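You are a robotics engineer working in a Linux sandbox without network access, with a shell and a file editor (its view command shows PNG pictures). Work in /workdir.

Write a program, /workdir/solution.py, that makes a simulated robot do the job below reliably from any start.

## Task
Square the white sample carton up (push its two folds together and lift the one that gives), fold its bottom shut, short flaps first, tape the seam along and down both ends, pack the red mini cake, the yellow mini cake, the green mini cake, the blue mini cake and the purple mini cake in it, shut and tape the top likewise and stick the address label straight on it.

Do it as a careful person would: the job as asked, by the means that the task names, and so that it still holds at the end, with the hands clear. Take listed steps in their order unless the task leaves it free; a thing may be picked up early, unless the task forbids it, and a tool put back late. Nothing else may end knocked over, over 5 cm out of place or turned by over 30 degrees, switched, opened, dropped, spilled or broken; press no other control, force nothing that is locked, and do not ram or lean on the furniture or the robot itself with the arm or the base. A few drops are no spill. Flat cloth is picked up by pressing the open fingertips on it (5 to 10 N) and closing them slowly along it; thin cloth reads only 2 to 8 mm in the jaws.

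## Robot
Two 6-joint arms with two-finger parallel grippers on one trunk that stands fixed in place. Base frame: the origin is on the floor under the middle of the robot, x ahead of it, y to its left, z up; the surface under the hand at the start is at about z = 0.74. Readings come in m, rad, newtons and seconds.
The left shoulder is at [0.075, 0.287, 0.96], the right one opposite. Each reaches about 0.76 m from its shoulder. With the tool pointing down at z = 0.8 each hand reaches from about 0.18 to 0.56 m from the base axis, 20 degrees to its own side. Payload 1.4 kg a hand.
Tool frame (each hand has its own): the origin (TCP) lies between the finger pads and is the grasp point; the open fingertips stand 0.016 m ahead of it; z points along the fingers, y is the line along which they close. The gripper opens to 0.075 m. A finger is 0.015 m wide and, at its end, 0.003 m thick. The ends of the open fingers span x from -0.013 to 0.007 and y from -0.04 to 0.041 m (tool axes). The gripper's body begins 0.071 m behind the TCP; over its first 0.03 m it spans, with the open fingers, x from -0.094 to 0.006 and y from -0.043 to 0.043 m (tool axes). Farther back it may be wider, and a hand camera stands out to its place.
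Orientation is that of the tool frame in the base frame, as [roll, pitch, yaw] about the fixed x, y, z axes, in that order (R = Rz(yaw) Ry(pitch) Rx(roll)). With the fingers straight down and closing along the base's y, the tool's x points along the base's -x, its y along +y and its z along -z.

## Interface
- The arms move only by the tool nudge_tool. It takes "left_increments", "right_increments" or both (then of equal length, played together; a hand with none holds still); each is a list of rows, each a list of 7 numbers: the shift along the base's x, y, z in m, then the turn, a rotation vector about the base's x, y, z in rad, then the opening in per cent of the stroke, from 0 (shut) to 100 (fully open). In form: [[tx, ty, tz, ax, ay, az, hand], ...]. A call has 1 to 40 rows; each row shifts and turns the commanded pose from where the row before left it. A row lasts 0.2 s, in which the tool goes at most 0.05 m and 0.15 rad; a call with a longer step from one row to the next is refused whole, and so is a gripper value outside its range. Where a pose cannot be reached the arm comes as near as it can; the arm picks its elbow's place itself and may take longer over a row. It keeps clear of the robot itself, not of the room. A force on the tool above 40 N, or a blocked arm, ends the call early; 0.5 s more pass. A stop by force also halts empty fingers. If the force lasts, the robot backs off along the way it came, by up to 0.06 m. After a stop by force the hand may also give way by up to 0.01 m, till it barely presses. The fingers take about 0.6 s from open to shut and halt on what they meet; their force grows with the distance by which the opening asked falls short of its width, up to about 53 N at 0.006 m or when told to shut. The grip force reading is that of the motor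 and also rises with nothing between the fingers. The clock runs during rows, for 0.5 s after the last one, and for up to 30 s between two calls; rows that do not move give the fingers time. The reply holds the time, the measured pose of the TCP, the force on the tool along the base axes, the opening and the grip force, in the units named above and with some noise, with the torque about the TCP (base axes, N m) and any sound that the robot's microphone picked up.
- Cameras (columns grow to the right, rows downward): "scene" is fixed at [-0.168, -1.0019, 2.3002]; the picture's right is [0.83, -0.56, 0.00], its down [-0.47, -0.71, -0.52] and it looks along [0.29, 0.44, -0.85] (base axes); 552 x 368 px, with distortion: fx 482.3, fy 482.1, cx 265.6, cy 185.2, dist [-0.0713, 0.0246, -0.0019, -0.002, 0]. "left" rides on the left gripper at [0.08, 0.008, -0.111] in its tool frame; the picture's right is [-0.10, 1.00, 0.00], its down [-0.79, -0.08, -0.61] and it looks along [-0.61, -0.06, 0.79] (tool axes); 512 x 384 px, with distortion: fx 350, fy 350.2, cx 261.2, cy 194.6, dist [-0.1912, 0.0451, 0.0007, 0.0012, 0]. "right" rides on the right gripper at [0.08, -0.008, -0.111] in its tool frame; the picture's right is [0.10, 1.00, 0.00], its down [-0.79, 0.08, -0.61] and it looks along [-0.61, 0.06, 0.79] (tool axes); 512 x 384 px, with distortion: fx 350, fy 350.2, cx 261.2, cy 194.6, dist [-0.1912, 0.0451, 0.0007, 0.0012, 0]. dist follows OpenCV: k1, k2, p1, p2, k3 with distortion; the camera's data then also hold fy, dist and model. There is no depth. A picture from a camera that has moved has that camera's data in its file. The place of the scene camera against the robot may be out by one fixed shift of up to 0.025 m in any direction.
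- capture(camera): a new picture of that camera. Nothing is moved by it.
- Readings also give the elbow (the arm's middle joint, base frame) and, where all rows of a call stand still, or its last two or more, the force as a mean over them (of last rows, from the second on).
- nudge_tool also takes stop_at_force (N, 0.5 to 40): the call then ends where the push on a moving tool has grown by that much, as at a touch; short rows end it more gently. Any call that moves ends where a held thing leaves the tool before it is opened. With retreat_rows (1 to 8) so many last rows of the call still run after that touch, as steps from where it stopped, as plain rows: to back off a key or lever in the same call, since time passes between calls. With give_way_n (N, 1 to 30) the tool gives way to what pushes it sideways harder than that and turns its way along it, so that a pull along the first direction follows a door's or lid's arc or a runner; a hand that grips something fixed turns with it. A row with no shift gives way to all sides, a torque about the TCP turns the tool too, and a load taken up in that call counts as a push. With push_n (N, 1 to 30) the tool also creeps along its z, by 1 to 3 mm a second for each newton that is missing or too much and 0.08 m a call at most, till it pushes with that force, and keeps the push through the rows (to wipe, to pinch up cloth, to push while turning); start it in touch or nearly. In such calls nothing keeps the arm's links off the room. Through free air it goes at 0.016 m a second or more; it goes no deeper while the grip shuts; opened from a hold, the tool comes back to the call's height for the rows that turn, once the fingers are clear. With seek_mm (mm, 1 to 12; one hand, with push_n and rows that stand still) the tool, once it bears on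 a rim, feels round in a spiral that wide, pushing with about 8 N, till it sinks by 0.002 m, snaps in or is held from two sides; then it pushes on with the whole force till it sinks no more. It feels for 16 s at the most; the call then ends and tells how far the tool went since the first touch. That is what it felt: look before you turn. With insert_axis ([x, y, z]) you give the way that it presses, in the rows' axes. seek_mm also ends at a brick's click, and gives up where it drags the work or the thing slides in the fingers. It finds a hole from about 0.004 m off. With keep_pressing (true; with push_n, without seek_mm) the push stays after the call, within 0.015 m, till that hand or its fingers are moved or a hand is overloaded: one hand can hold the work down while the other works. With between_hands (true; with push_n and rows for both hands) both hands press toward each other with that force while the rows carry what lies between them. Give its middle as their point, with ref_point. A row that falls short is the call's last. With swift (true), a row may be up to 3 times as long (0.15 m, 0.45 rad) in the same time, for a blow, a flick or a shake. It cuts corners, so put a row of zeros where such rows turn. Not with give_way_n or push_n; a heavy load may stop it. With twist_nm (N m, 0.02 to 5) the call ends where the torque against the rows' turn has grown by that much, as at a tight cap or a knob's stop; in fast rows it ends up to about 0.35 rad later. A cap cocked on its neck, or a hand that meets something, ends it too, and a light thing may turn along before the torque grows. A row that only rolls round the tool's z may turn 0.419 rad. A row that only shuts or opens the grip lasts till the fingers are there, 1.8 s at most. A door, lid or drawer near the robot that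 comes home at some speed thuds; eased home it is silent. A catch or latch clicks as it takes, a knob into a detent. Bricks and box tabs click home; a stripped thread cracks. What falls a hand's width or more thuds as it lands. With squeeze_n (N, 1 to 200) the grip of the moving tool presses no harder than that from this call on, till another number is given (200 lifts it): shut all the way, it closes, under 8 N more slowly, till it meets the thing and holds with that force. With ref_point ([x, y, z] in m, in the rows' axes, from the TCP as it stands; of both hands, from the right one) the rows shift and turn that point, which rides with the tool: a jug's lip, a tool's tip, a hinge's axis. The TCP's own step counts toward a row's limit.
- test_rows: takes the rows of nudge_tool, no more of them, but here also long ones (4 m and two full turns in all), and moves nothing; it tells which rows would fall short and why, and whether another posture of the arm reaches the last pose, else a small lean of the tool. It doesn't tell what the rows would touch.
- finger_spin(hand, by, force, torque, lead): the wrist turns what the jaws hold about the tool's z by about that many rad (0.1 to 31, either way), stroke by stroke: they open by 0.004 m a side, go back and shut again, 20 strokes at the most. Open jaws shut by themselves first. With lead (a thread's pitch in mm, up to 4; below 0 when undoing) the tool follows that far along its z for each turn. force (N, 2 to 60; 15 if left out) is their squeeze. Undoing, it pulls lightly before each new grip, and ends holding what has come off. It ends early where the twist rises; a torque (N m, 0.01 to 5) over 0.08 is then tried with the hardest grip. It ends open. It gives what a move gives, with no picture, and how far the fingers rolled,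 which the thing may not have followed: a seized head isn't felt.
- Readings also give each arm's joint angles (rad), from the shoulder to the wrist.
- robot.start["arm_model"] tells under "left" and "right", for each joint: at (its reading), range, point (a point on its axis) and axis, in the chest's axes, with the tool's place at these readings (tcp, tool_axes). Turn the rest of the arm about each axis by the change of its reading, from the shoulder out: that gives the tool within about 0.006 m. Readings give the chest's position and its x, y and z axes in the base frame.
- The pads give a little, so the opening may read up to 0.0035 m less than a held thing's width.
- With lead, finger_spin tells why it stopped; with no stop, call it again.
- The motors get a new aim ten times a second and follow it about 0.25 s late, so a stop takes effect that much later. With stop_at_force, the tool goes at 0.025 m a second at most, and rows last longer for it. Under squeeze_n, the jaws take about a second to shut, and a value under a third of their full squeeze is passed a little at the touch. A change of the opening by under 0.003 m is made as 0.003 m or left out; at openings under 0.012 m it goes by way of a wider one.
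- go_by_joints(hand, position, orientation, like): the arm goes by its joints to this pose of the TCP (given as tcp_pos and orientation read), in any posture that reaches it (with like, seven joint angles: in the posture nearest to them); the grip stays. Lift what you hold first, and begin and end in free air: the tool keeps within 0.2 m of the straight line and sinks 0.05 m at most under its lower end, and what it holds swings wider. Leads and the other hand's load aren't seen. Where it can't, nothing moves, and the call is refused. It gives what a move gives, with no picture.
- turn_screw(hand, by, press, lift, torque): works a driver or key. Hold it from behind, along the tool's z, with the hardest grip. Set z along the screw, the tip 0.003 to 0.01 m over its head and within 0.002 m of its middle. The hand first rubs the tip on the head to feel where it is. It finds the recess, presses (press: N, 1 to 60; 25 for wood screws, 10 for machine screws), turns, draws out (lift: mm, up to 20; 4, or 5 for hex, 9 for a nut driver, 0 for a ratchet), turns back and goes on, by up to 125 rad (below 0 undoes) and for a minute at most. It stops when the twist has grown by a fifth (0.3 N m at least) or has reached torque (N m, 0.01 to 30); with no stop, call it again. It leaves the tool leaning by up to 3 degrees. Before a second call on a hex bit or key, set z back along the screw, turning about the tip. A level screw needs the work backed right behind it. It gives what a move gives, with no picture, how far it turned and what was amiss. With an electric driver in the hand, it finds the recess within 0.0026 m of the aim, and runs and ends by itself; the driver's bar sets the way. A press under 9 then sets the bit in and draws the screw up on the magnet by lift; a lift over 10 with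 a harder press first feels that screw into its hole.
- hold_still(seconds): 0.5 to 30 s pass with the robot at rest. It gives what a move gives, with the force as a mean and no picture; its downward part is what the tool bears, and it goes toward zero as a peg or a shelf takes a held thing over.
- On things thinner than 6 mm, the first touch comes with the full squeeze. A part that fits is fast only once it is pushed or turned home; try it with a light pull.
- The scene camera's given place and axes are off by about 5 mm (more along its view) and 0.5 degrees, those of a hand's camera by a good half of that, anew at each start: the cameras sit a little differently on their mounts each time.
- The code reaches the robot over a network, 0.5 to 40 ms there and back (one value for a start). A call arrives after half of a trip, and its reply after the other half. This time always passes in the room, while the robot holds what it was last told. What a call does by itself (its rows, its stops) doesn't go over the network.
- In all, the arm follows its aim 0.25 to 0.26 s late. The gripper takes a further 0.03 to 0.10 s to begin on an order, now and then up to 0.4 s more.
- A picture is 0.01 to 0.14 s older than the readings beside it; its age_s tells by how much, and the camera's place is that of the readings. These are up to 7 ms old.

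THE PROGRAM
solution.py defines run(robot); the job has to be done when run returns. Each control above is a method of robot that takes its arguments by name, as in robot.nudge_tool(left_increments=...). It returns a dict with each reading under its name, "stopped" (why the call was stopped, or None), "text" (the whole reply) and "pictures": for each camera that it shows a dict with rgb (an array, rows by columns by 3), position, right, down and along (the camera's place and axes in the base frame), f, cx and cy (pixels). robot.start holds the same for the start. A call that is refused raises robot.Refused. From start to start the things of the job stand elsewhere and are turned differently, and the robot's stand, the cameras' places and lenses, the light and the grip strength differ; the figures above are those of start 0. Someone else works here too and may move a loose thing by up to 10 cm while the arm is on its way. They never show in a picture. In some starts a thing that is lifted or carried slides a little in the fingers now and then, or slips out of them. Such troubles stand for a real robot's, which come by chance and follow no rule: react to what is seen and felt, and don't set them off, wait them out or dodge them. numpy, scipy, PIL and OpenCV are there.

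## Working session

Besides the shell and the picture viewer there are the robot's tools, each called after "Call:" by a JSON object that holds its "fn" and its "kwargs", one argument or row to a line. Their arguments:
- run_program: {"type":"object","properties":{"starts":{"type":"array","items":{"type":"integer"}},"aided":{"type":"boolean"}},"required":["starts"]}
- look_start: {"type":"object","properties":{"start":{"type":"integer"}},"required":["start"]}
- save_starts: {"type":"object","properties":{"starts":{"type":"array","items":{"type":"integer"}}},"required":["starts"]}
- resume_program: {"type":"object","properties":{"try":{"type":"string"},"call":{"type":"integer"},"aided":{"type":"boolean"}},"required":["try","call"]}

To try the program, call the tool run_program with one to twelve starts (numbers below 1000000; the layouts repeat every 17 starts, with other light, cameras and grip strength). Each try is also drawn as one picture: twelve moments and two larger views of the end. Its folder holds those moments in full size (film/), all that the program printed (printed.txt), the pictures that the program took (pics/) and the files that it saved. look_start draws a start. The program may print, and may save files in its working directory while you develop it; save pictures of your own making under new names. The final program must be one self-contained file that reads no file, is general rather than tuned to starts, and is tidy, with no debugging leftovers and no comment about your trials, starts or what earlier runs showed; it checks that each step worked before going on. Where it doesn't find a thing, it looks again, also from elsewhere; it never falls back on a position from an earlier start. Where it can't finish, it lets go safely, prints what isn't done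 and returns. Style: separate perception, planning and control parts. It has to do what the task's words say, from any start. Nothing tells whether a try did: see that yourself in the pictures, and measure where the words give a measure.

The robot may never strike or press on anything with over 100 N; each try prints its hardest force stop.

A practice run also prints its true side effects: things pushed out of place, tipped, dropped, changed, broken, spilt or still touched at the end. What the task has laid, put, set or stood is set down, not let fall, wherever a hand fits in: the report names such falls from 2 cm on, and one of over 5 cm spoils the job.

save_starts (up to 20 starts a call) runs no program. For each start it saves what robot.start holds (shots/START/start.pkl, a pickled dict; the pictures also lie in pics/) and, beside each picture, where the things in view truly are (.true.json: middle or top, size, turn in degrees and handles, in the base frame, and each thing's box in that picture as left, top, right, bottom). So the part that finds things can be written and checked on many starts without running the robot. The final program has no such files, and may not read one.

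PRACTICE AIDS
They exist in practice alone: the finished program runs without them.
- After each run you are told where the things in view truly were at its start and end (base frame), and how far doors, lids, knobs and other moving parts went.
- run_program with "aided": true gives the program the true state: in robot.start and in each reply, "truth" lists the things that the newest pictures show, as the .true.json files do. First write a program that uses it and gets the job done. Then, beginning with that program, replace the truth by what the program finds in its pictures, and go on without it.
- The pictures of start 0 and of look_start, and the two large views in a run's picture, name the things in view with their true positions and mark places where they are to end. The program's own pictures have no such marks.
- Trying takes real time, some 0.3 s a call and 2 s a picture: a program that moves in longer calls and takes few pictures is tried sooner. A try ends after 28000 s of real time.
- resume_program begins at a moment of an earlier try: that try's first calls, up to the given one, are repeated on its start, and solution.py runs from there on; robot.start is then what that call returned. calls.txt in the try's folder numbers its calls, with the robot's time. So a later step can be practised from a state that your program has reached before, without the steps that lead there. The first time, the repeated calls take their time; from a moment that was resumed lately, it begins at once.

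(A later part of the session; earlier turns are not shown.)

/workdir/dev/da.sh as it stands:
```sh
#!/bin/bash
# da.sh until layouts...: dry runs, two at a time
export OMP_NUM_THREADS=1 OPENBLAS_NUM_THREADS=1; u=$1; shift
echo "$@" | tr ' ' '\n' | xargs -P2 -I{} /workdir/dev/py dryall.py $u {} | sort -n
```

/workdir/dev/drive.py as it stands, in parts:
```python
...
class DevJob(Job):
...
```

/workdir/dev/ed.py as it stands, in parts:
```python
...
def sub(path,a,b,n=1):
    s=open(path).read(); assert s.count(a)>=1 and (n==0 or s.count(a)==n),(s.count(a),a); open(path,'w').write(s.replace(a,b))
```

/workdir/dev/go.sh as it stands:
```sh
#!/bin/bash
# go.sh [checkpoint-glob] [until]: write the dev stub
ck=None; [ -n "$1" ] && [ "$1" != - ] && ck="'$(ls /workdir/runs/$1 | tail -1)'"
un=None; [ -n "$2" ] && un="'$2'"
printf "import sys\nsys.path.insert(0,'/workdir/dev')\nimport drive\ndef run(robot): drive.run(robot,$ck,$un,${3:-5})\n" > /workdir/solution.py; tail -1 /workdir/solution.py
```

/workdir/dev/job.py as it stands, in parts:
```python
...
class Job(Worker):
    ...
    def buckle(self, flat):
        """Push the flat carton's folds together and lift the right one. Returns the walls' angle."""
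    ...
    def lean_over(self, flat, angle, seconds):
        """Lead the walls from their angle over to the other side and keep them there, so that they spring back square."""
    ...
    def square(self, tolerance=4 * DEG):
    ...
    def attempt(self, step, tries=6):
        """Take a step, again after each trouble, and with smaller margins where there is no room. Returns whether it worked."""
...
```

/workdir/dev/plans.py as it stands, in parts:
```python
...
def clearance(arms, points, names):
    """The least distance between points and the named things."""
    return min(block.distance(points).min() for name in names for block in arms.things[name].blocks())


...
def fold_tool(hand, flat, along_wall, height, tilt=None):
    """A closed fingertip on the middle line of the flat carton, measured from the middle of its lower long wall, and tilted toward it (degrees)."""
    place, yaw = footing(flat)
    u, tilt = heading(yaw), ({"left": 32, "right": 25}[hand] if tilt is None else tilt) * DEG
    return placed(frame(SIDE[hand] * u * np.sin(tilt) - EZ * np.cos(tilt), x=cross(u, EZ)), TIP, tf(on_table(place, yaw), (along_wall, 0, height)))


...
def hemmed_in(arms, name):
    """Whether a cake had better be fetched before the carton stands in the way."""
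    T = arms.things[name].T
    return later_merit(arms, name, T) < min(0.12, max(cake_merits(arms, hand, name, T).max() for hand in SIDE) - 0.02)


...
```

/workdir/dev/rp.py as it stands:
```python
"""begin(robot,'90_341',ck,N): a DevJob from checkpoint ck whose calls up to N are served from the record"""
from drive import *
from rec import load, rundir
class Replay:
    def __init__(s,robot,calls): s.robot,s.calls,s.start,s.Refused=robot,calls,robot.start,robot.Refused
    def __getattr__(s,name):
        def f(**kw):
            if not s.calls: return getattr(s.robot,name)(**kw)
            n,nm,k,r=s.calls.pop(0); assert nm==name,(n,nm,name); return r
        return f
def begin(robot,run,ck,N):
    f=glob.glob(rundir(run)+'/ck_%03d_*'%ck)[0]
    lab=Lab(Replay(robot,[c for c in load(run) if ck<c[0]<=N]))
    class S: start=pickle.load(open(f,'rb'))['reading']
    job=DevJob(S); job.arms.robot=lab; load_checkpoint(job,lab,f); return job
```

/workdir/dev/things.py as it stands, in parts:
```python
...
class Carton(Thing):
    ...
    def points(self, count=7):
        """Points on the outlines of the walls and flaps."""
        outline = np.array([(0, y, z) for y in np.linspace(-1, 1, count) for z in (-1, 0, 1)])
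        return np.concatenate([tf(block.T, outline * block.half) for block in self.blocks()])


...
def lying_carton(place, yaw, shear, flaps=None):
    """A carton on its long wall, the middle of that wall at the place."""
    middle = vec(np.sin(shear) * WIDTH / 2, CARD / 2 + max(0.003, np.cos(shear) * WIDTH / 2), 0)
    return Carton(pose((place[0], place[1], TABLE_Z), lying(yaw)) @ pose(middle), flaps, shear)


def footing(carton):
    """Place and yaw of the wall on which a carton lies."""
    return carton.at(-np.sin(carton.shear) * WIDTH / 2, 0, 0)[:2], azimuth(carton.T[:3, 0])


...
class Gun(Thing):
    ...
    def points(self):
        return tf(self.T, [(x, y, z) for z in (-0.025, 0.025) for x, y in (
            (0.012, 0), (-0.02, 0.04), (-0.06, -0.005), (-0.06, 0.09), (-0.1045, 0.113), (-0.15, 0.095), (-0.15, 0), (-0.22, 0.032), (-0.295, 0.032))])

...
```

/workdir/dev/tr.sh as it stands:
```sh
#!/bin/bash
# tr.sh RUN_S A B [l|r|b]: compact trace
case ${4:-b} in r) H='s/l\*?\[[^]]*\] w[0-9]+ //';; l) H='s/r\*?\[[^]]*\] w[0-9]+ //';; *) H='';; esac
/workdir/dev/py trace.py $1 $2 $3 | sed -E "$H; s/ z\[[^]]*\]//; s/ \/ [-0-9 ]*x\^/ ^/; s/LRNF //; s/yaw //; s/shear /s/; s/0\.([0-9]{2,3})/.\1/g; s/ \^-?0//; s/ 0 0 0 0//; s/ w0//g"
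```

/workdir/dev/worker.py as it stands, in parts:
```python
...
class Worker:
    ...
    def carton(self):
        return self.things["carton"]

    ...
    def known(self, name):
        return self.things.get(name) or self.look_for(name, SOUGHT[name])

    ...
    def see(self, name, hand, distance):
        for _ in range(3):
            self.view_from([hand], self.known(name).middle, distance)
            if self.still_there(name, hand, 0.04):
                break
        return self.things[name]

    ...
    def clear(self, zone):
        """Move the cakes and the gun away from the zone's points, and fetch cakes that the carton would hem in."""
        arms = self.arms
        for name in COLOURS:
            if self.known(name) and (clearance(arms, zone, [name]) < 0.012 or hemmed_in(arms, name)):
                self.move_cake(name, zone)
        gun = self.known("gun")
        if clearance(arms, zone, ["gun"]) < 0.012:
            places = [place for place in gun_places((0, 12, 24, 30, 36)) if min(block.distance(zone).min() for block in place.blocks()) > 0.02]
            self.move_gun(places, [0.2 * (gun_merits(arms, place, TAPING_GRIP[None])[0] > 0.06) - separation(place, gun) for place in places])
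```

View /workdir/runs/094_start341/film.png

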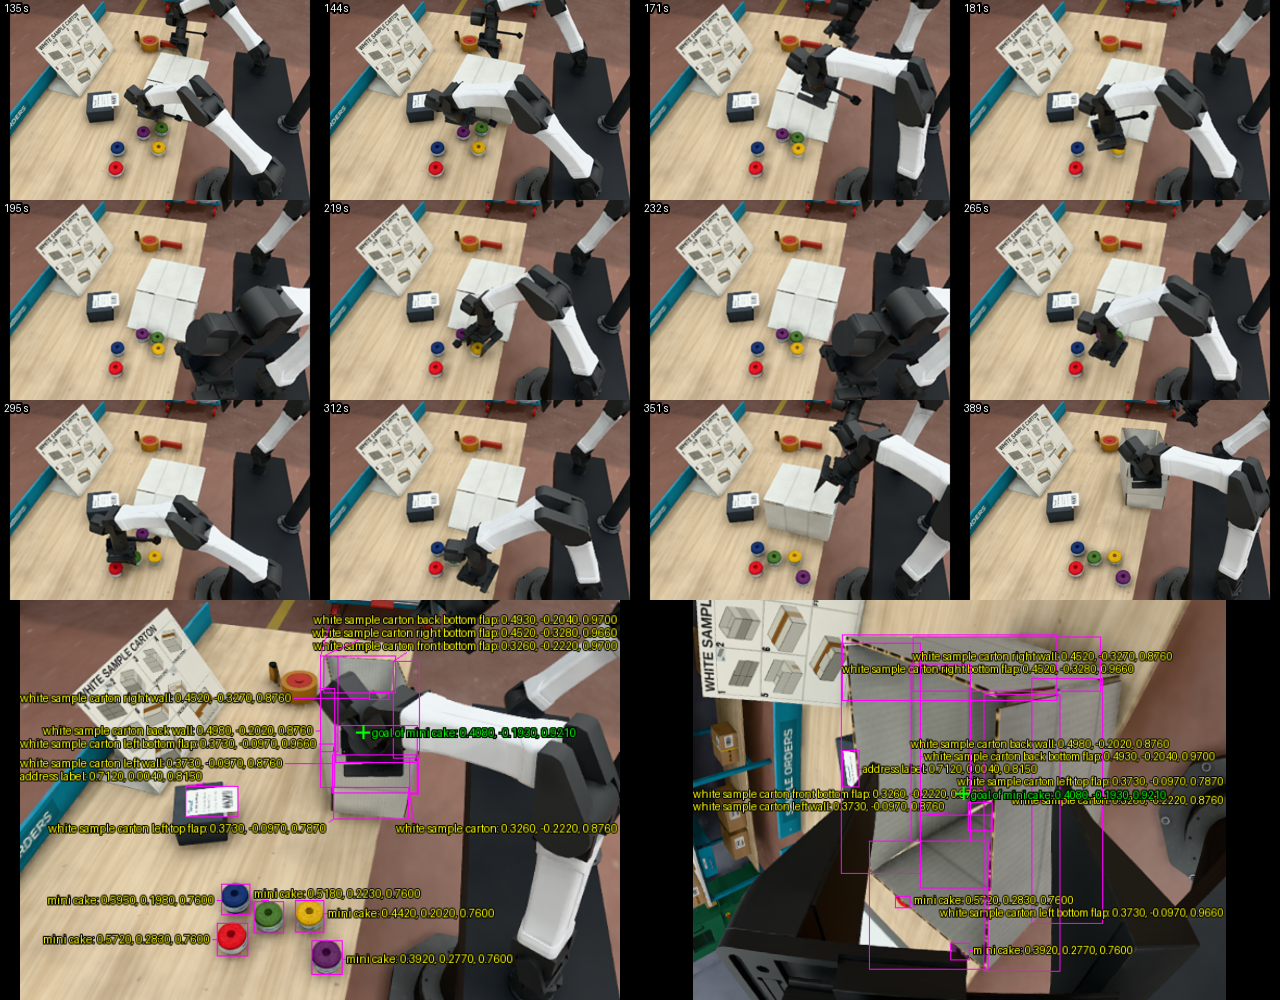

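```bash
cd /workdir/dev; for d in /workdir/runs/089_* /workdir/runs/090_*; do echo -n "$(basename $d) "; grep -m1 -B1 "SEE [0-9]* stand_up" $d/log.txt | sed -E 's/SEE [0-9]+ //; s/ z\[[^]]*\]//; s/LRNF.*off/off/; s/like.*//' | tr '\n' '|'; echo; done; grep -n "def plan_rising_site" -A14 plans.py; grep -n "def first_fit" -A18 *.py | cut -c1-200
```

```text
089_start324 lean_over at [ 0.451 -0.148  0.828] yaw -96.2 shear -1.3 off 0 4 -0.0 |stand_up at [ 0.419 -0.216  0.877] yaw -71.1 shear 10.7 off -31 4 -1.1 |
089_start325 lean_over at [ 0.438 -0.206  0.828] yaw -98.1 shear -1.3 off -2 4 -0.4 |stand_up at [ 0.408 -0.22   0.877] yaw -69.2 shear 5.3 off -32 0 0.8 |
089_start326 lean_over at [ 0.402 -0.199  0.829] yaw -103.1 shear 0.0 off -1 5 -0.8 |stand_up at [ 0.407 -0.222  0.877] yaw -71.9 shear 5.3 off -33 -2 -1.9 |
089_start327 lean_over at [ 0.407 -0.207  0.828] yaw -90.0 shear -1.3 off -3 2 -0.4 |stand_up at [ 0.429 -0.217  0.877] yaw -68.5 shear 5.3 off -21 3 1.5 |
089_start328 lean_over at [ 0.435 -0.186  0.828] yaw -99.2 shear -1.3 off -1 7 -0.8 |stand_up at [ 0.417 -0.216  0.877] yaw -70.4 shear 6.7 off -33 4 -0.4 |
089_start330 lean_over at [ 0.446 -0.189  0.828] yaw -93.9 shear -1.3 off 1 2 0.0 |stand_up at [ 0.423 -0.221  0.877] yaw -70.0 shear 6.7 off -27 -1 0.0 |
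089_start331 lean_over at [ 0.379 -0.254  0.828] yaw -95.0 shear -1.3 off -1 2 0.4 |stand_up at [ 0.415 -0.223  0.877] yaw -69.6 shear 2.7 off -25 -3 0.4 |
089_start332 lean_over at [ 0.429 -0.221  0.828] yaw -100.8 shear -1.3 off -1 5 -0.4 |stand_up at [ 0.423 -0.225  0.877] yaw -69.6 shear 5.3 off -27 -5 0.4 |
089_start334 lean_over at [ 0.403 -0.248  0.828] yaw -100.4 shear -1.3 off -2 5 -0.4 |stand_up at [ 0.425 -0.223  0.877] yaw -68.5 shear 2.7 off -25 -3 1.5 |
089_start335 lean_over at [ 0.403 -0.152  0.828] yaw -88.9 shear -1.3 off -1 2 0.0 |stand_up at [ 0.412 -0.213  0.877] yaw -71.1 shear 10.7 off -28 7 -1.1 |
089_start336 lean_over at [ 0.465 -0.166  0.828] yaw -86.6 shear -2.7 off 3 -14 0.4 |stand_up at [ 0.418 -0.215  0.877] yaw -70.4 shear 8.0 off -32 5 -0.4 |
089_start337 lean_over at [ 0.447 -0.145  0.828] yaw -87.7 shear -1.3 off -1 2 -0.4 |stand_up at [ 0.423 -0.217  0.877] yaw -70.4 shear 10.7 off -27 3 -0.4 |
090_start338 lean_over at [ 0.377 -0.189  0.828] yaw -102.7 shear -2.7 off -2 4 0.0 |stand_up at [ 0.407 -0.215  0.877] yaw -70.8 shear 6.7 off -33 5 -0.8 |
090_start339 lean_over at [ 0.405 -0.252  0.828] yaw -96.6 shear -1.3 off 2 -4 0.8 |stand_up at [ 0.429 -0.219  0.877] yaw -68.1 shear 2.7 off -21 1 1.9 |
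090_start340 lean_over at [ 0.358 -0.16   0.828] yaw -84.6 shear -1.3 off -1 -1 -0.0 |stand_up at [ 0.391 -0.209  0.877] yaw -70.4 shear 13.3 off -39 11 -0.4 |
090_start341 
090_start342 lean_over at [ 0.426 -0.206  0.828] yaw -99.6 shear -1.3 off -2 5 -0.8 |stand_up at [ 0.412 -0.223  0.877] yaw -70.8 shear 4.0 off -28 -3 -0.8 |
090_start345 lean_over at [ 0.427 -0.182  0.828] yaw -99.2 shear -1.3 off -1 7 -0.8 |stand_up at [ 0.417 -0.213  0.877] yaw -69.2 shear 9.3 off -33 7 0.8 |
090_start346 lean_over at [ 0.402 -0.157  0.828] yaw -101.9 shear -1.3 off 0 9 -0.4 |stand_up at [ 0.408 -0.209  0.877] yaw -70.8 shear 10.7 off -32 11 -0.8 |
090_start347 lean_over at [ 0.446 -0.187  0.828] yaw -93.9 shear -1.3 off 1 3 -0.0 |stand_up at [ 0.423 -0.223  0.877] yaw -69.6 shear 8.0 off -27 -3 0.4 |
090_start350 lean_over at [ 0.403 -0.248  0.828] yaw -100.8 shear -1.3 off -4 2 -1.1 |stand_up at [ 0.423 -0.22   0.877] yaw -69.6 shear 0.0 off -17 -0 0.4 |
090_start351 lean_over at [ 0.407 -0.247  0.828] yaw -100.0 shear -1.3 off 0 3 -0.8 |stand_up at [ 0.429 -0.22   0.877] yaw -68.9 shear 2.7 off -21 0 1.1 |
090_start352 lean_over at [ 0.404 -0.154  0.828] yaw -87.3 shear -1.3 off 1 2 0.4 |stand_up at [ 0.405 -0.217  0.877] yaw -69.6 shear 9.3 off -35 3 0.4 |
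090_start353 lean_over at [ 0.464 -0.149  0.828] yaw -89.6 shear -1.3 off -1 4 -0.4 |stand_up at [ 0.425 -0.214  0.877] yaw -70.4 shear 9.3 off -25 6 -0.4 |
145:def plan_rising_site(arms, carton, foot):
146-    """The lying carton at the nearest place where it can be stood up."""
147-    stand = standing_site(arms, STANDING_YAW)
148-    sites = [carton.moved_to(pose((x, y, carton.T[2, 3]), lying(yaw * DEG)))
149-             for x in np.arange(0.36, 0.53, 0.02) for y in np.arange(-0.29, -0.14, 0.02) for yaw in (-100, -90, -80)]
150-    tests = (lambda site: room_for(arms, site.points(19)), lambda site: plan_stand_up(arms, site, stand, foot)[2])
151-    return first_fit(carton, sites, tests, "stand the carton up", -0.01, 0.1)
152-
153-
154-def plan_lay_down(arms, carton):
155-    """The right fingertip presses beside the far top edge of the upside-down carton, tips it beyond its balance and lets it down
156-    by sliding up its face. Returns the path, its merit and the lying carton."""
157-    foot, spot = vec(0, (WIDTH + CARD) / 2, -HEIGHT / 2 - FLAP), vec(0, 0.066, TOP)
158-    cartons = [carton.moved_to(carton.T @ placed(rx(-tip * DEG), foot, foot)) for tip in (0, 12, 24, 35, 46, 56, 64, 90)]
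159-    points = [c.at(*spot) for c in cartons[:5]]
search.py:86:def first_fit(here, sites, tests, what, to_stay=0.05, to_go=0.14):
search.py-87-    """The thing where it is, or else at the nearest of the sites, if its least merit in the tests is enough; else the best of them."""
search.py-88-    found = (-9, here)
search.py-89-    for site in [here] + sorted(sites, key=lambda site: separation(site, here)):
search.py-90-        merit = 9
search.py-91-        for test in tests:
search.py-92-            if merit > found[0]:
search.py-93-                merit = min(merit, test(site))
search.py-94-        if merit > found[0]:
search.py-95-            found = (merit, site)
search.py-96-        if merit > (to_stay if site is here else to_go):
search.py-97-            break
search.py-98-    require(found[0], what)
search.py-99-    return here if separation(found[1], here) < 0.013 else found[1]
search.py-100-
search.py-101-
search.py-102-def require(merit, what):
search.py-103-    if merit < -0.04:
search.py-104-        raise Cramped("there is no room or reach to %s" % what)
```

```bash
cd /workdir/dev; grep -n "def clearance" -A8 *.py | cut -c1-200; grep -n "def points" -A12 things.py | cut -c1-200; cat search.py | sed -n 1,85p; cat ed.py
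```

```text
planning.py:151:    def clearance(self, postures):
planning.py-152-        centres, radii = own = arm_balls(self.model, postures, self.in_hand)
planning.py-153-        column = np.tile(arm_base(self.model.hand) - vec(0, 0.07)[:, None] * EZ, (len(centres), 1, 1))
planning.py-154-        root = np.concatenate([centres[:, -3:], column], 1), vec(0.06, 0.06, 0.06, 0.074, 0.055)
planning.py-155-        count = len(self.in_hand)
planning.py-156-        gap = np.min([gaps(*own, self.blocks), gaps_between((centres[:, :count], radii[:count]), root), wrist_reach(postures) - 0.08], 0)
planning.py-157-        near = gaps(*own, TRUNK) < 0.06
planning.py-158-        if near.any():  # the robot guards its trunk by the arm as it reads it
planning.py-159-            as_read = arm_balls(ArmModel(self.model.hand), np.atleast_2d(postures)[near], self.in_hand)
--
plans.py:43:def clearance(arms, points, names):
plans.py-44-    """The least distance between points and the named things."""
plans.py-45-    return min(block.distance(points).min() for name in names for block in arms.things[name].blocks())
plans.py-46-
plans.py-47-
plans.py-48-def room_for(arms, points):
plans.py-49-    """The merit of a place or way of the carton, given by its points, for being clear of the other things and on the table."""
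plans.py-50-    others = [name for name in arms.things if name not in ("carton", "table")]
plans.py-51-    return 10 * min(clearance(arms, points, others), arms.things["bench"].inside(points).min() + 0.06)
111:    def points(self, count=7):
112-        """Points on the outlines of the walls and flaps."""
113-        outline = np.array([(0, y, z) for y in np.linspace(-1, 1, count) for z in (-1, 0, 1)])
114-        return np.concatenate([tf(block.T, outline * block.half) for block in self.blocks()])
115-
116-
117-def on_table(place, yaw=0.0, height=0.0):
118-    return pose((place[0], place[1], TABLE_Z + height), rz(yaw))
119-
120-
121-def lying(yaw):
122-    """Axes of a carton that lies on a long wall with its working end toward the robot."""
123-    return rz(yaw) @ rx(PI / 2)
--
154:    def points(self):
155-        return tf(self.T, [(x, y, z) for z in (-0.025, 0.025) for x, y in (
156-            (0.012, 0), (-0.02, 0.04), (-0.06, -0.005), (-0.06, 0.09), (-0.1045, 0.113), (-0.15, 0.095), (-0.15, 0), (-0.22, 0.032), (-0.295, 0.032))])
157-
158-    def blocks(self):
159-        return [Block(self.T, (-0.158, -0.05), (0.0, 0.113), (-0.029, 0.029)), Block(self.T, (-0.06, 0.012), (-0.012, 0.04), (-0.029, 0.029)),
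160-                Block(self.T, (-0.295, -0.15), (0.021, 0.043), (-0.029, 0.017))]
161-
162-    def solids(self):
163-        axle = self.T @ pose(self.AXLE)
164-        return [Block(self.T, (-0.293, -0.166), (0.023, 0.043), (-0.016, 0.016), "red"),
165-                Drum(axle, 0.036, (0.02, 0.0235), "red"), Drum(axle, 0.054, (-0.025, 0.023), "brown")]
166-
from finders import *


def roomiest(merits, step=1):
    """Merits by (waypoint, manner, setting): one manner, and a setting at each waypoint that changes by little.
    Returns the manner, the settings and their least merit."""
    cost = np.exp(-np.clip(merits, -0.5, 0.5) / 0.06)
    settings = np.arange(merits.shape[2])
    change = np.abs(settings[:, None] - settings)
    change = np.where(change > step, 1e9, 0.003 * change ** 2)
    total, came_from = cost[0], []
    for row in cost[1:]:
        options = total[:, None, :] + change
        came_from.append(options.argmin(2))
        total = options.min(2) + row
    manner, setting = np.unravel_index(total.argmin(), total.shape)
    chosen = [setting]
    for back in came_from[::-1]:
        chosen.insert(0, back[manner, chosen[0]])
    return manner, chosen, float(merits[np.arange(len(chosen)), manner, chosen].min())


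ATTITUDES = np.array([rz(a * DEG) @ ry((p - 90) * DEG) @ FINGERS_DOWN @ rz(r * DEG)
                      for p in range(20, 101, 10) for a in range(-105, 106, 15) for r in range(-100, 101, 25)])


def best_pair(arms, poses, merits, opening, count=40):
    """Of each hand's paths, poses by (waypoint, choice), the two that are roomiest together, and their merit."""
    top = {hand: np.argsort(-merits[hand])[:count] for hand in SIDE}
    spheres = {hand: [arms.spheres(hand, poses[hand][:, k], opening) for k in top[hand]] for hand in SIDE}
    found = (-9, 0, 0)
    for i, a in zip(top["left"], spheres["left"]):
        for j, b in zip(top["right"], spheres["right"]):
            own = min(merits["left"][i], merits["right"][j]) + 0.05 * (merits["left"][i] + merits["right"][j])
            if own > found[0]:
                found = max(found, (min(own, 12 * gaps_between(a, b).min()), i, j))
    return {"left": poses["left"][:, found[1]], "right": poses["right"][:, found[2]]}, found[0]


def smoothest(poses, merits, turn=0.45, stiffness=0.3):
    """One of the poses, given by (waypoint, choice), at each waypoint: roomy ones, with small turns between them."""
    good = [np.argsort(-row)[:400] for row in merits]
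    total, came_from = 0, []
    for k, chosen in enumerate(good):
        if k:
            trace = poses[k][chosen, :3, :3].reshape(-1, 9) @ poses[k - 1][good[k - 1], :3, :3].reshape(-1, 9).T
            angle = np.arccos(np.clip((trace - 1) / 2, -1, 1))
            options = total + np.where(angle > turn, 1e9, stiffness * angle ** 2)
            came_from.append(options.argmin(1))
            total = options.min(1)
        total = total + np.exp(-np.clip(merits[k][chosen], -0.5, 0.5) / 0.06)
    picks = [int(total.argmin())]
    for back in came_from[::-1]:
        picks.insert(0, back[picks[0]])
    picks = [chosen[pick] for chosen, pick in zip(good, picks)]
    return [row[k] for row, k in zip(poses, picks)], min(row[k] for row, k in zip(merits, picks)) - 9 * (total.min() > 1e8)


def smoothest_pair(arms, poses, merits, opening, **options):
    """Paths for both hands that also keep them clear of each other."""
    def beside(hand, path):
        return smoothest(poses[hand], [kept_apart(arms, hand, choices, row, opening, arms.spheres(OTHER[hand], [T], opening))
                                       for row, choices, T in zip(merits[hand], poses[hand], path)], **options)

    results = []
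    for hand in SIDE:
        paths, worth = {hand: smoothest(poses[hand], merits[hand], **options)[0]}, {}
        for _ in range(3):
            hand = OTHER[hand]
            paths[hand], worth[hand] = beside(hand, paths[OTHER[hand]])
        results.append((paths, min(worth.values())))
    return max(results, key=lambda result: result[1])


def between(A, B, part):
    return moved(A, difference(A, B) * part)


def best(choices, merits, what, enough=0.3, liking=0.0):
    """The choice with the highest merit; among those with enough, the best liked."""
    k = int(np.argmax(np.minimum(merits, enough) + 0.01 * np.asarray(merits) + liking))
    require(merits[k], what)
    return choices[k]


"""dev helper: replace whole functions/methods by name"""
import re
def put(path,new,name=None,after=None):
    s=open(path).read(); new=new.strip('\n')+'\n'
    ind=re.match(r' *',new)[0]; own=re.search(r'(?:def|class) (\w+)',new)[1]
    def span(n):
        m=re.search(r'^%s(?:def|class) %s\b'%(ind,n),s,re.M); assert m,n
        e=re.compile(r'\n\n+(?= {0,%d}\S)|\n*\Z'%len(ind)).search(s,m.end()); return m.start(),e.start()+1
    if after: a=b=span(after)[1]; new=('\n' if ind else '\n\n')+new
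    else: a,b=span(name or own)
    open(path,'w').write(s[:a]+new+s[b:])
def cut(path,name):
    s=open(path).read(); m=re.search(r'^( *)(?:def|class) %s\b'%name,s,re.M)
    e=re.compile(r'\n\n+(?= {0,%d}\S)|\n*\Z'%len(m[1])).search(s,m.end()); open(path,'w').write(s[:m.start()]+s[e.end():])
def sub(path,a,b,n=1):
    s=open(path).read(); assert s.count(a)>=1 and (n==0 or s.count(a)==n),(s.count(a),a); open(path,'w').write(s.replace(a,b))
```

```bash
cd /workdir/dev; export OMP_NUM_THREADS=1 OPENBLAS_NUM_THREADS=1
cat > /tmp/e.py <<'E'
from ed import *
sub('worker.py','''        for name in COLOURS:
            if self.known(name) and (clearance(arms, zone, [name]) < 0.012 or hemmed_in(arms, name)):
''','''        pushed = [name for name in COLOURS if self.known(name) and clearance(arms, self.carton.points(19), [name]) < 0.003]
        for name in pushed:
            self.see(name, "left", 0.36)
        for name in COLOURS:
            if clearance(arms, zone, [name]) < 0.012 or hemmed_in(arms, name):
''')
E
./py /tmp/e.py; time ./da.sh upend 0 1 2 3 4 5 6 7 8 9 10 11 12 13 14 15 16; cat /workdir/solution.py
```

```text
0 gun [ 0.4  -0.65] 4 carton [ 0.36 -0.23] -110 104s upend: square the carton 0.04; square the carton 0.04
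1 gun [ 0.61 -0.53] -3 carton [ 0.53 -0.15] -87 94s 
2 gun [ 0.57 -0.62] 36 carton [ 0.43 -0.16] -62 81s 
3 gun [ 0.46 -0.62] 13 carton [ 0.37 -0.21] -87 128s 
4 gun [ 0.47 -0.61] 8 carton [ 0.48 -0.23] -90 126s 
5 gun [ 0.6  -0.64] -17 carton [ 0.55 -0.24] -110 118s upend: drag the carton 0.07
6 gun [ 0.36 -0.56] 5 carton [ 0.38 -0.14] -96 119s 
7 gun [ 0.59 -0.58] 13 carton [ 0.46 -0.19] -88 95s 
8 gun [ 0.37 -0.71] -4 carton [ 0.4  -0.33] -112 132s 
9 gun [ 0.49 -0.68] 4 carton [ 0.41 -0.23] -82 97s 
10 gun [ 0.47 -0.68] 41 carton [ 0.43 -0.29] -46 98s 
11 gun [ 0.51 -0.68] 17 carton [ 0.56 -0.27] -116 136s 
12 gun [ 0.44 -0.74] 6 carton [ 0.45 -0.32] -94 141s 
13 gun [ 0.56 -0.57] 4 carton [ 0.47 -0.19] -48 119s 
14 gun [ 0.61 -0.47] 11 carton [ 0.5  -0.12] -71 97s upend: stand the carton up 0.07; stand the carton up 0.07
15 gun [ 0.51 -0.54] 1 carton [ 0.31 -0.2 ] -96 114s 
16 gun [ 0.52 -0.68] -1 carton [ 0.49 -0.29] -87 129s upend: square the carton 0.07; square the carton 0.07
import sys
sys.path.insert(0,'/workdir/dev')
import xr
def run(robot): xr.run(robot)
real	0m58.118s
user	1m52.313s
sys	0m1.805s
```

```bash
cd /workdir/dev; cat > xr.py <<'E'
from rp import *
import plans as P
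def run(robot,run='90_341',ck=81,N=92):
    job=begin(robot,run,ck,N); flat=job.carton; job.limit=3; n=[0]
    def lean(flat,angle,seconds):
        n[0]+=1; return J.Job.lean_over(job,flat,angle,0.5 if n[0]==2 else seconds)
    DevJob.lean_over=lambda s,*a: lean(*a)
    def step():
        J.on_arc=P.on_arc
        if job.retry: return job.square()
        J.on_arc=lambda flat,a,o=0: fold_tool("right", flat, LENGTH / 2 + 0.169 * np.cos(a * DEG), 0.002 + 0.169 * np.sin(a * DEG))
        job.guesses=[lying_carton(*footing(flat),s) for s in (0,45*DEG,FLAT)]
        job.lean_over(flat,job.buckle(flat),6)
    try: print(job.attempt(step))
    except Stop: print('stop')
E
```

```text
(no output)
```

Call:
{"fn": "resume_program", "kwargs": {
  "try": "090_start341",
  "call": 92,
  "aided": true
}}

```text
start 341: the program ran to its end; ended at 318 s after 109 calls; force stops 0; side effects: none; picture: runs/095_start341/film.png
truly, at the start (base frame, m): white sample carton middle [0.523, -0.15, 0.742], turned -87.0 degrees; mini cake middle [0.572, 0.283, 0.76], turned 4.0 degrees; white sample carton inside top [0.479, -0.153, 0.828], turned -87.0 degrees; mini cake middle [0.436, 0.159, 0.76], turned -23.0 degrees; mini cake middle [0.446, 0.062, 0.76], turned -95.0 degrees; mini cake middle [0.595, 0.198, 0.76], turned -27.0 degrees; mini cake middle [0.588, 0.034, 0.76], turned -5.0 degrees; address label middle [0.712, 0.004, 0.815], turned -69.0 degrees; white sample carton left bottom flap middle [0.431, -0.12, 0.749], turned to 0.0 degrees (shut 90.0, open 0.0); white sample carton front bottom flap middle [0.429, -0.156, 0.742], turned to 0.0 degrees (shut 90.0, open 0.0); white sample carton left wall middle [0.521, -0.115, 0.749], turned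 to 2.0 degrees (shut 90.0, open 0.0); white sample carton back bottom flap middle [0.439, -0.325, 0.752], turned to 0.0 degrees (shut 90.0, open 0.0); white sample carton right bottom flap middle [0.445, -0.36, 0.745], turned to -0.0 degrees (shut 90.0, open 0.0); white sample carton back wall middle [0.532, -0.32, 0.752], turned to 178.0 degrees (shut 90.0, open 0.0); white sample carton left top flap middle [0.611, -0.11, 0.749], turned to 0.0 degrees (shut 90.0, open 0.0); white sample carton front top flap middle [0.617, -0.145, 0.742], turned to 0.0 degrees (shut 90.0, open 0.0)
truly, at the end (base frame, m): white sample carton middle [0.452, -0.064, 0.742], turned -94.0 degrees; mini cake middle [0.572, 0.283, 0.76], turned 4.0 degrees; mini cake middle [0.392, 0.196, 0.76], turned -68.0 degrees; mini cake middle [0.467, 0.223, 0.76], turned 53.0 degrees; mini cake middle [0.595, 0.198, 0.76], turned -27.0 degrees; mini cake middle [0.394, 0.3, 0.76], turned 40.0 degrees; address label middle [0.712, 0.004, 0.815], turned -69.0 degrees; white sample carton back bottom flap middle [0.359, -0.047, 0.915], turned to 0.1 degrees (shut 90.0, open 0.0); white sample carton right bottom flap middle [0.354, -0.174, 0.828], turned to -0.0 degrees (shut 90.0, open 0.0); white sample carton left bottom flap middle [0.372, 0.069, 0.828], turned to 0.0 degrees (shut 90.0, open 0.0); white sample carton back wall middle [0.453, -0.054, 0.915], turned to 86.5 degrees (shut 90.0, open 0.0); white sample carton left wall middle [0.461, 0.062, 0.828], turned to 93.5 degrees (shut 90.0, open 0.0); white sample carton right wall middle [0.444, -0.181, 0.829], turned to 93.5 degrees (shut 90.0, open 0.0); white sample carton back top flap middle [0.546, -0.061, 0.915], turned to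 0.1 degrees (shut 90.0, open 0.0); white sample carton left top flap middle [0.551, 0.056, 0.828], turned to 0.0 degrees (shut 90.0, open 0.0); white sample carton right top flap middle [0.533, -0.187, 0.828], turned to -0.0 degrees (shut 90.0, open 0.0)
truly, parts that move: white sample carton left bottom flap turns from 90 (shut) to 0 (open) degrees: 0 at the start, 0 to 0 on the way, 0 at the end; white sample carton front bottom flap turns from 90 (shut) to 0 (open) degrees: 0 at the start, 0 to 0 on the way, 0 at the end; white sample carton left wall turns from 90 (shut) to 0 (open) degrees: 2 at the start, 2 to 135 on the way, 93.5 at the end; white sample carton back bottom flap turns from 90 (shut) to 0 (open) degrees: 0 at the start, 0 to 0.1 on the way, 0.1 at the end; white sample carton right bottom flap turns from 90 (shut) to 0 (open) degrees: -0 at the start, -0 to -0 on the way, -0 at the end; white sample carton back wall turns from 90 (shut) to 0 (open) degrees: 178 at the start, 45 to 178 on the way, 86.5 at the end; white sample carton left top flap turns from 90 (shut) to 0 (open) degrees: 0 at the start, 0 to 0 on the way, 0 at the end; white sample carton front top flap turns from 90 (shut) to 0 (open) degrees: 0 at the start, 0 to 0 on the way, 0 at the end
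Trouble: the fingertip has slipped off the fold.
True
```

```bash
cd /workdir/dev; cat /workdir/runs/095_start341/log.txt | cut -c1-220; ./tr.sh 95_341 168 201 b | cut -c1-200
```

```text
TROUBLE 95 the fingertip has slipped off the fold < step:13 <lambda>:7 lean:6 lean_over:137 on_fold:72 confirm:21
RECOVER 96
SEE 114 recover at [ 0.454 -0.112  0.792] yaw -93.9 z[-1.    0.07  0.  ] shear 54.3 LRNF 0 -2 2 2 / 0 0 0 0 off 9 123 0.4 like 1.00 ERR 3 2 -0.2 z0 sh-1.1 fl 0 -2 2 2
THING 117 green off 4 45 0.0 like 0.85 ERR 1 1 0.0
THING 120 green off 1 -1 0.0 like 0.81 ERR 2 0 0.0
THING 123 purple off -3 2 0.0 like 0.87 ERR 1 1 0.0
THING 127 yellow off 2 0 0.0 like 0.93 ERR 3 1 0.0
LIFT 130 left yellow width 0.0538
THING 141 green off 0 -1 0.0 like 0.92 ERR 2 -1 0.0
LIFT 145 left green width 0.0538
THING 156 purple off 1 -2 0.0 like 0.97 ERR 2 -1 0.0
LIFT 161 left purple width 0.0535
SEE 185 lean_over at [ 0.456 -0.067  0.827] yaw -93.9 z[-1.    0.07  0.  ] shear 10.7 LRNF -2 0 2 0 / 0 0 0 0 off -3 -25 0.0 like 0.99 ERR 3 -0 0.1 z0 sh-0.9 fl -2 0 2 0
SEE 201 lean_over at [ 0.455 -0.059  0.828] yaw -94.3 z[-1.    0.07  0.  ] shear -4.0 LRNF 0 0 0 0 / 0 0 0 0 off -2 -8 -0.4 like 0.98 ERR 3 0 -0.1 z0 sh-0.5 fl 0 0 0 -0
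168 l*[392 299 807] w75 r[246 -462 1061] w75 [.451 -.114 .792] -93.8 s55.4
169 l*[393 300 808] w75 r[246 -462 1061] w75 [.451 -.114 .792] -93.8 s55.4
170 l*[469 102 782] r*[439 -300 882] w32 [.451 -.113 .793] -93.8 s55.4 ^-1
171 l[469 102 783] r*[443 -301 869] w32 [.451 -.113 .793] -93.8 s55.4 ^-1
172 l[469 102 783] r*[440 -300 863] w32 [.451 -.113 .793] -93.8 s55.4 ^-1
173 l*[467 87 739] r[440 -300 863] w32 [.451 -.113 .793] -93.8 s55.4 ^-1
174 l[467 87 739] r*[443 -300 837] w32 [.451 -.113 .793] -93.8 s55.4 ^-1
175 l*[466 75 741] r*[443 -259 856] w33 [.452 -.101 .803] -93.9 s45.9
176 l*[467 78 740] r*[449 -142 910] w32 [.456 -.039 .83] -94.0 s-3.0 ^-1
177 l*[473 197 851] r*[451 -129 907] w32 [.456 -.031 .828] -93.7 s-7.5
178 l[474 197 851] r*[452 -104 901] w32 [.457 -.018 .825] -93.7 s-16.9
179 l[474 197 851] r*[455 -47 859] w32 [.459 .011 .804] -94.0 s-45.0 ^1
180 l[474 197 851] r[455 -47 859] w32 [.459 .011 .804] -94.0 s-45.0 ^1
181 l[474 197 851] r*[451 -139 954] w31 [.453 -.063 .827] -94.0 s9.3
182 l*[365 105 1032] w75 r*[304 -161 1015] w75 [.453 -.067 .827] -94.0 s11.6
183 l[365 105 1032] w75 r[303 -161 1014] w75 [.453 -.067 .827] -94.0 s11.6
186 l*[471 92 783] r*[445 -202 951] w32 [.453 -.067 .827] -94.0 s11.6
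187 l[471 92 783] r*[446 -203 938] w32 [.453 -.067 .827] -94.0 s11.6
188 l[471 92 783] r*[446 -203 933] w32 [.453 -.067 .827] -94.0 s11.6
189 l*[467 78 738] r[446 -203 933] w32 [.453 -.067 .827] -94.0 s11.6
190 l[467 78 738] r*[448 -203 907] w32 [.453 -.067 .827] -94.0 s11.6
191 l*[465 65 740] r*[448 -170 909] w32 [.453 -.06 .829] -94.0 s2.8
192 l*[465 65 740] r*[448 -150 909] w32 [.454 -.05 .829] -94.1 s-4.9
193 l*[470 187 851] r*[450 -136 905] w33 [.454 -.042 .827] -94.0 s-10.2
194 l[471 188 851] r*[452 -112 898] w32 [.455 -.028 .824] -94.1 s-20.0
195 l[471 188 851] r*[453 -62 859] w32 [.456 -.005 .804] -94.2 s-45.0
196 l[471 188 851] r[453 -62 859] w32 [.456 -.005 .804] -94.2 s-45.0
197 l[471 188 851] r*[450 -148 953] w32 [.452 -.058 .828] -94.2 s-4.1
198 l*[363 97 1032] w75 r*[302 -170 1015] w75 [.452 -.059 .828] -94.2 s-3.5
199 l[363 97 1031] w75 r[302 -170 1015] w75 [.452 -.059 .828] -94.2 s-3.5
```

```bash
cd /workdir/dev
./py build.py /workdir/tmp/final_096.py; wc -l /workdir/tmp/final_096.py; ./go.sh - "" 6; df -h /workdir | tail -1
```

```text
unused: []
twice: set() lines 2954 longest 161
2954 /workdir/tmp/final_096.py
def run(robot): drive.run(robot,None,None,6)
/dev/vda        252G   16G   66G  20% /
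```

Call:
{"fn": "run_program", "kwargs": {
  "starts": [354,355,356,357,358,360,361,363,365,366,367,370],
  "aided": true
}}

```text
start 354: the program ran to its end; ended at 1366 s after 777 calls; force stops 0; side effects: none; picture: runs/096_start354/film.png
truly, at the start (base frame, m): white sample carton middle [0.502, -0.12, 0.742], turned -71.0 degrees; mini cake middle [0.448, 0.067, 0.76], turned 42.0 degrees; white sample carton inside top [0.46, -0.134, 0.828], turned -71.0 degrees; mini cake middle [0.576, 0.317, 0.76], turned 179.0 degrees; mini cake middle [0.388, 0.172, 0.76], turned -175.0 degrees; mini cake middle [0.41, 0.265, 0.76], turned 33.0 degrees; mini cake middle [0.536, 0.11, 0.76], turned -46.0 degrees; address label middle [0.689, 0.163, 0.815], turned -47.0 degrees; white sample carton left bottom flap middle [0.406, -0.116, 0.749], turned to 0.0 degrees (shut 90.0, open 0.0); white sample carton front bottom flap middle [0.413, -0.15, 0.742], turned to 0.0 degrees (shut 90.0, open 0.0); white sample carton left wall middle [0.491, -0.087, 0.749], turned to 2.0 degrees (shut 90.0, open 0.0); white sample carton left top flap middle [0.576, -0.058, 0.749], turned to 0.0 degrees (shut 90.0, open 0.0); white sample carton front top flap middle [0.591, -0.09, 0.742], turned to 0.0 degrees (shut 90.0, open 0.0); white sample carton back bottom flap middle [0.468, -0.311, 0.752], turned to 0.0 degrees (shut 90.0, open 0.0); label feeder middle [0.708, 0.181, 0.777], turned -47.0 degrees; white sample carton back wall middle [0.557, -0.281, 0.752], turned to 178.0 degrees (shut 90.0, open 0.0)
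truly, at the end (base frame, m): white sample carton middle [0.527, -0.169, 0.792], turned -53.0 degrees; address label middle [0.449, -0.21, 0.845], turned -142.0 degrees; white sample carton back top flap middle [0.425, -0.25, 0.843], turned to 90.2 degrees (shut 90.0, open 0.0); white sample carton back wall middle [0.39, -0.276, 0.792], turned to 91.3 degrees (shut 90.0, open 0.0); white sample carton right top flap middle [0.505, -0.286, 0.839], turned to 90.0 degrees (shut 90.0, open 0.0); white sample carton left top flap middle [0.413, -0.159, 0.839], turned to 90.0 degrees (shut 90.0, open 0.0); white sample carton right wall middle [0.531, -0.32, 0.792], turned to 88.7 degrees (shut 90.0, open 0.0); white sample carton front top flap middle [0.493, -0.195, 0.843], turned to 90.2 degrees (shut 90.0, open 0.0)
truly, parts that move: white sample carton left bottom flap turns from 90 (shut) to 0 (open) degrees: 0 at the start, 0 to 103.4 on the way, 89.7 at the end; white sample carton front bottom flap turns from 90 (shut) to 0 (open) degrees: 0 at the start, -53.4 to 90.3 on the way, 90 at the end; white sample carton left wall turns from 90 (shut) to 0 (open) degrees: 2 at the start, 2 to 135 on the way, 88.7 at the end; white sample carton left top flap turns from 90 (shut) to 0 (open) degrees: 0 at the start, -1.1 to 103.3 on the way, 90 at the end; white sample carton front top flap turns from 90 (shut) to 0 (open) degrees: 0 at the start, -42.9 to 90.3 on the way, 90.2 at the end; white sample carton back bottom flap turns from 90 (shut) to 0 (open) degrees: 0 at the start, -52.3 to 90.3 on the way, 90 at the end; white sample carton back wall turns from 90 (shut) to 0 (open) degrees: 178 at the start, 45 to 178 on the way, 91.3 at the end; white sample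 carton back top flap turns from 90 (shut) to 0 (open) degrees: 0 at the start, -52.8 to 90.3 on the way, 90.2 at the end
reached end

start 355: the program ran to its end; ended at 1273 s after 731 calls; force stops 0; side effects: none; picture: runs/096_start355/film.png
truly, at the start (base frame, m): white sample carton middle [0.312, -0.197, 0.742], turned -97.0 degrees; mini cake middle [0.332, 0.266, 0.76], turned -66.0 degrees; white sample carton inside top [0.268, -0.191, 0.828], turned -97.0 degrees; mini cake middle [0.253, -0.013, 0.76], turned -125.0 degrees; mini cake middle [0.227, 0.13, 0.76], turned 151.0 degrees; mini cake middle [0.362, 0.134, 0.76], turned -94.0 degrees; mini cake middle [0.359, 0.034, 0.76], turned -30.0 degrees; address label middle [0.463, 0.167, 0.815], turned -81.0 degrees; label feeder middle [0.489, 0.171, 0.777], turned -81.0 degrees; white sample carton left wall middle [0.316, -0.162, 0.749], turned to 2.0 degrees (shut 90.0, open 0.0); white sample carton left bottom flap middle [0.227, -0.151, 0.749], turned to 0.0 degrees (shut 90.0, open 0.0); white sample carton front bottom flap middle [0.219, -0.185, 0.742], turned to 0.0 degrees (shut 90.0, open 0.0); white sample carton left top flap middle [0.406, -0.173, 0.749], turned to 0.0 degrees (shut 90.0, open 0.0); white sample carton front top flap middle [0.405, -0.208, 0.742], turned to 0.0 degrees (shut 90.0, open 0.0); white sample carton back wall middle [0.291, -0.365, 0.752], turned to 178.0 degrees (shut 90.0, open 0.0); white sample carton back bottom flap middle [0.198, -0.354, 0.752], turned to 0.0 degrees (shut 90.0, open 0.0)
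truly, at the end (base frame, m): white sample carton middle [0.518, -0.171, 0.792], turned -54.0 degrees; address label middle [0.437, -0.211, 0.845], turned -142.0 degrees; white sample carton back top flap middle [0.412, -0.248, 0.843], turned to 90.2 degrees (shut 90.0, open 0.0); white sample carton back wall middle [0.378, -0.273, 0.792], turned to 90.1 degrees (shut 90.0, open 0.0); white sample carton right top flap middle [0.494, -0.285, 0.839], turned to 90.0 degrees (shut 90.0, open 0.0); white sample carton left top flap middle [0.401, -0.159, 0.839], turned to 90.0 degrees (shut 90.0, open 0.0); white sample carton right wall middle [0.519, -0.32, 0.792], turned to 89.9 degrees (shut 90.0, open 0.0); white sample carton front top flap middle [0.483, -0.196, 0.843], turned to 90.2 degrees (shut 90.0, open 0.0); red tape gun middle [0.506, -0.541, 0.769], turned 0.0 degrees; label feeder middle [0.489, 0.171, 0.777], turned -81.0 degrees
truly, parts that move: white sample carton left wall turns from 90 (shut) to 0 (open) degrees: 2 at the start, 2 to 135 on the way, 89.9 at the end; white sample carton left bottom flap turns from 90 (shut) to 0 (open) degrees: 0 at the start, 0 to 101.1 on the way, 89.7 at the end; white sample carton front bottom flap turns from 90 (shut) to 0 (open) degrees: 0 at the start, -52.8 to 90.3 on the way, 90 at the end; white sample carton left top flap turns from 90 (shut) to 0 (open) degrees: 0 at the start, -0.6 to 101 on the way, 90 at the end; white sample carton front top flap turns from 90 (shut) to 0 (open) degrees: 0 at the start, -52.5 to 90.3 on the way, 90.2 at the end; white sample carton back wall turns from 90 (shut) to 0 (open) degrees: 178 at the start, 45 to 178 on the way, 90.1 at the end; white sample carton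 back bottom flap turns from 90 (shut) to 0 (open) degrees: 0 at the start, -42.7 to 90.3 on the way, 90 at the end; white sample carton back top flap turns from 90 (shut) to 0 (open) degrees: 0 at the start, -52.6 to 90.3 on the way, 90.2 at the end
reached end

start 356: the program ran to its end; ended at 1362 s after 766 calls; force stops 0; side effects: none; picture: runs/096_start356/film.png
truly, at the start (base frame, m): mini cake middle [0.456, 0.11, 0.76], turned -114.0 degrees; white sample carton inside top [0.446, -0.292, 0.828], turned -87.0 degrees; mini cake middle [0.398, -0.107, 0.76], turned -101.0 degrees; mini cake middle [0.483, 0.245, 0.76], turned -121.0 degrees; mini cake middle [0.393, 0.022, 0.76], turned -87.0 degrees; mini cake middle [0.512, -0.111, 0.76], turned 98.0 degrees; address label middle [0.589, 0.03, 0.815], turned -69.0 degrees; white sample carton left bottom flap middle [0.398, -0.26, 0.749], turned to 0.0 degrees (shut 90.0, open 0.0); white sample carton front bottom flap middle [0.396, -0.295, 0.742], turned to 0.0 degrees (shut 90.0, open 0.0); white sample carton left wall middle [0.488, -0.255, 0.749], turned to 2.0 degrees (shut 90.0, open 0.0); white sample carton back bottom flap middle [0.407, -0.465, 0.752], turned to 0.0 degrees (shut 90.0, open 0.0); white sample carton left top flap middle [0.578, -0.249, 0.749], turned to 0.0 degrees (shut 90.0, open 0.0); white sample carton front top flap middle [0.584, -0.284, 0.742], turned to 0.0 degrees (shut 90.0, open 0.0); white sample carton right bottom flap middle [0.413, -0.5, 0.745], turned to -0.0 degrees (shut 90.0, open 0.0); white sample carton back wall middle [0.5, -0.459, 0.752], turned to 178.0 degrees (shut 90.0, open 0.0); white sample carton right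 wall middle [0.502, -0.495, 0.745], turned to 2.0 degrees (shut 90.0, open 0.0)
truly, at the end (base frame, m): white sample carton middle [0.522, -0.17, 0.792], turned -52.0 degrees; address label middle [0.444, -0.212, 0.845], turned -141.0 degrees; white sample carton back top flap middle [0.418, -0.249, 0.843], turned to 90.2 degrees (shut 90.0, open 0.0); white sample carton back wall middle [0.384, -0.276, 0.792], turned to 89.9 degrees (shut 90.0, open 0.0); white sample carton right top flap middle [0.501, -0.285, 0.839], turned to 90.0 degrees (shut 90.0, open 0.0); white sample carton left top flap middle [0.405, -0.161, 0.839], turned to 90.0 degrees (shut 90.0, open 0.0); white sample carton right wall middle [0.527, -0.319, 0.792], turned to 90.1 degrees (shut 90.0, open 0.0); white sample carton front top flap middle [0.487, -0.196, 0.843], turned to 90.2 degrees (shut 90.0, open 0.0)
truly, parts that move: white sample carton left bottom flap turns from 90 (shut) to 0 (open) degrees: 0 at the start, -0.5 to 102.6 on the way, 89.7 at the end; white sample carton front bottom flap turns from 90 (shut) to 0 (open) degrees: 0 at the start, -53.5 to 90.3 on the way, 90 at the end; white sample carton left wall turns from 90 (shut) to 0 (open) degrees: 2 at the start, 2 to 135 on the way, 90.1 at the end; white sample carton back bottom flap turns from 90 (shut) to 0 (open) degrees: 0 at the start, -42 to 90.3 on the way, 90 at the end; white sample carton left top flap turns from 90 (shut) to 0 (open) degrees: 0 at the start, 0 to 101.6 on the way, 90 at the end; white sample carton front top flap turns from 90 (shut) to 0 (open) degrees: 0 at the start, -42.5 to 90.3 on the way, 90.2 at the end; white sample carton right bottom flap turns from 90 (shut) to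 0 (open) degrees: -0 at the start, -0 to 149.9 on the way, 89.7 at the end; white sample carton back wall turns from 90 (shut) to 0 (open) degrees: 178 at the start, 45 to 178 on the way, 89.9 at the end
reached end

start 357: the program ran to its end; ended at 1506 s after 838 calls; force stops 0; side effects: none; picture: runs/096_start357/film.png
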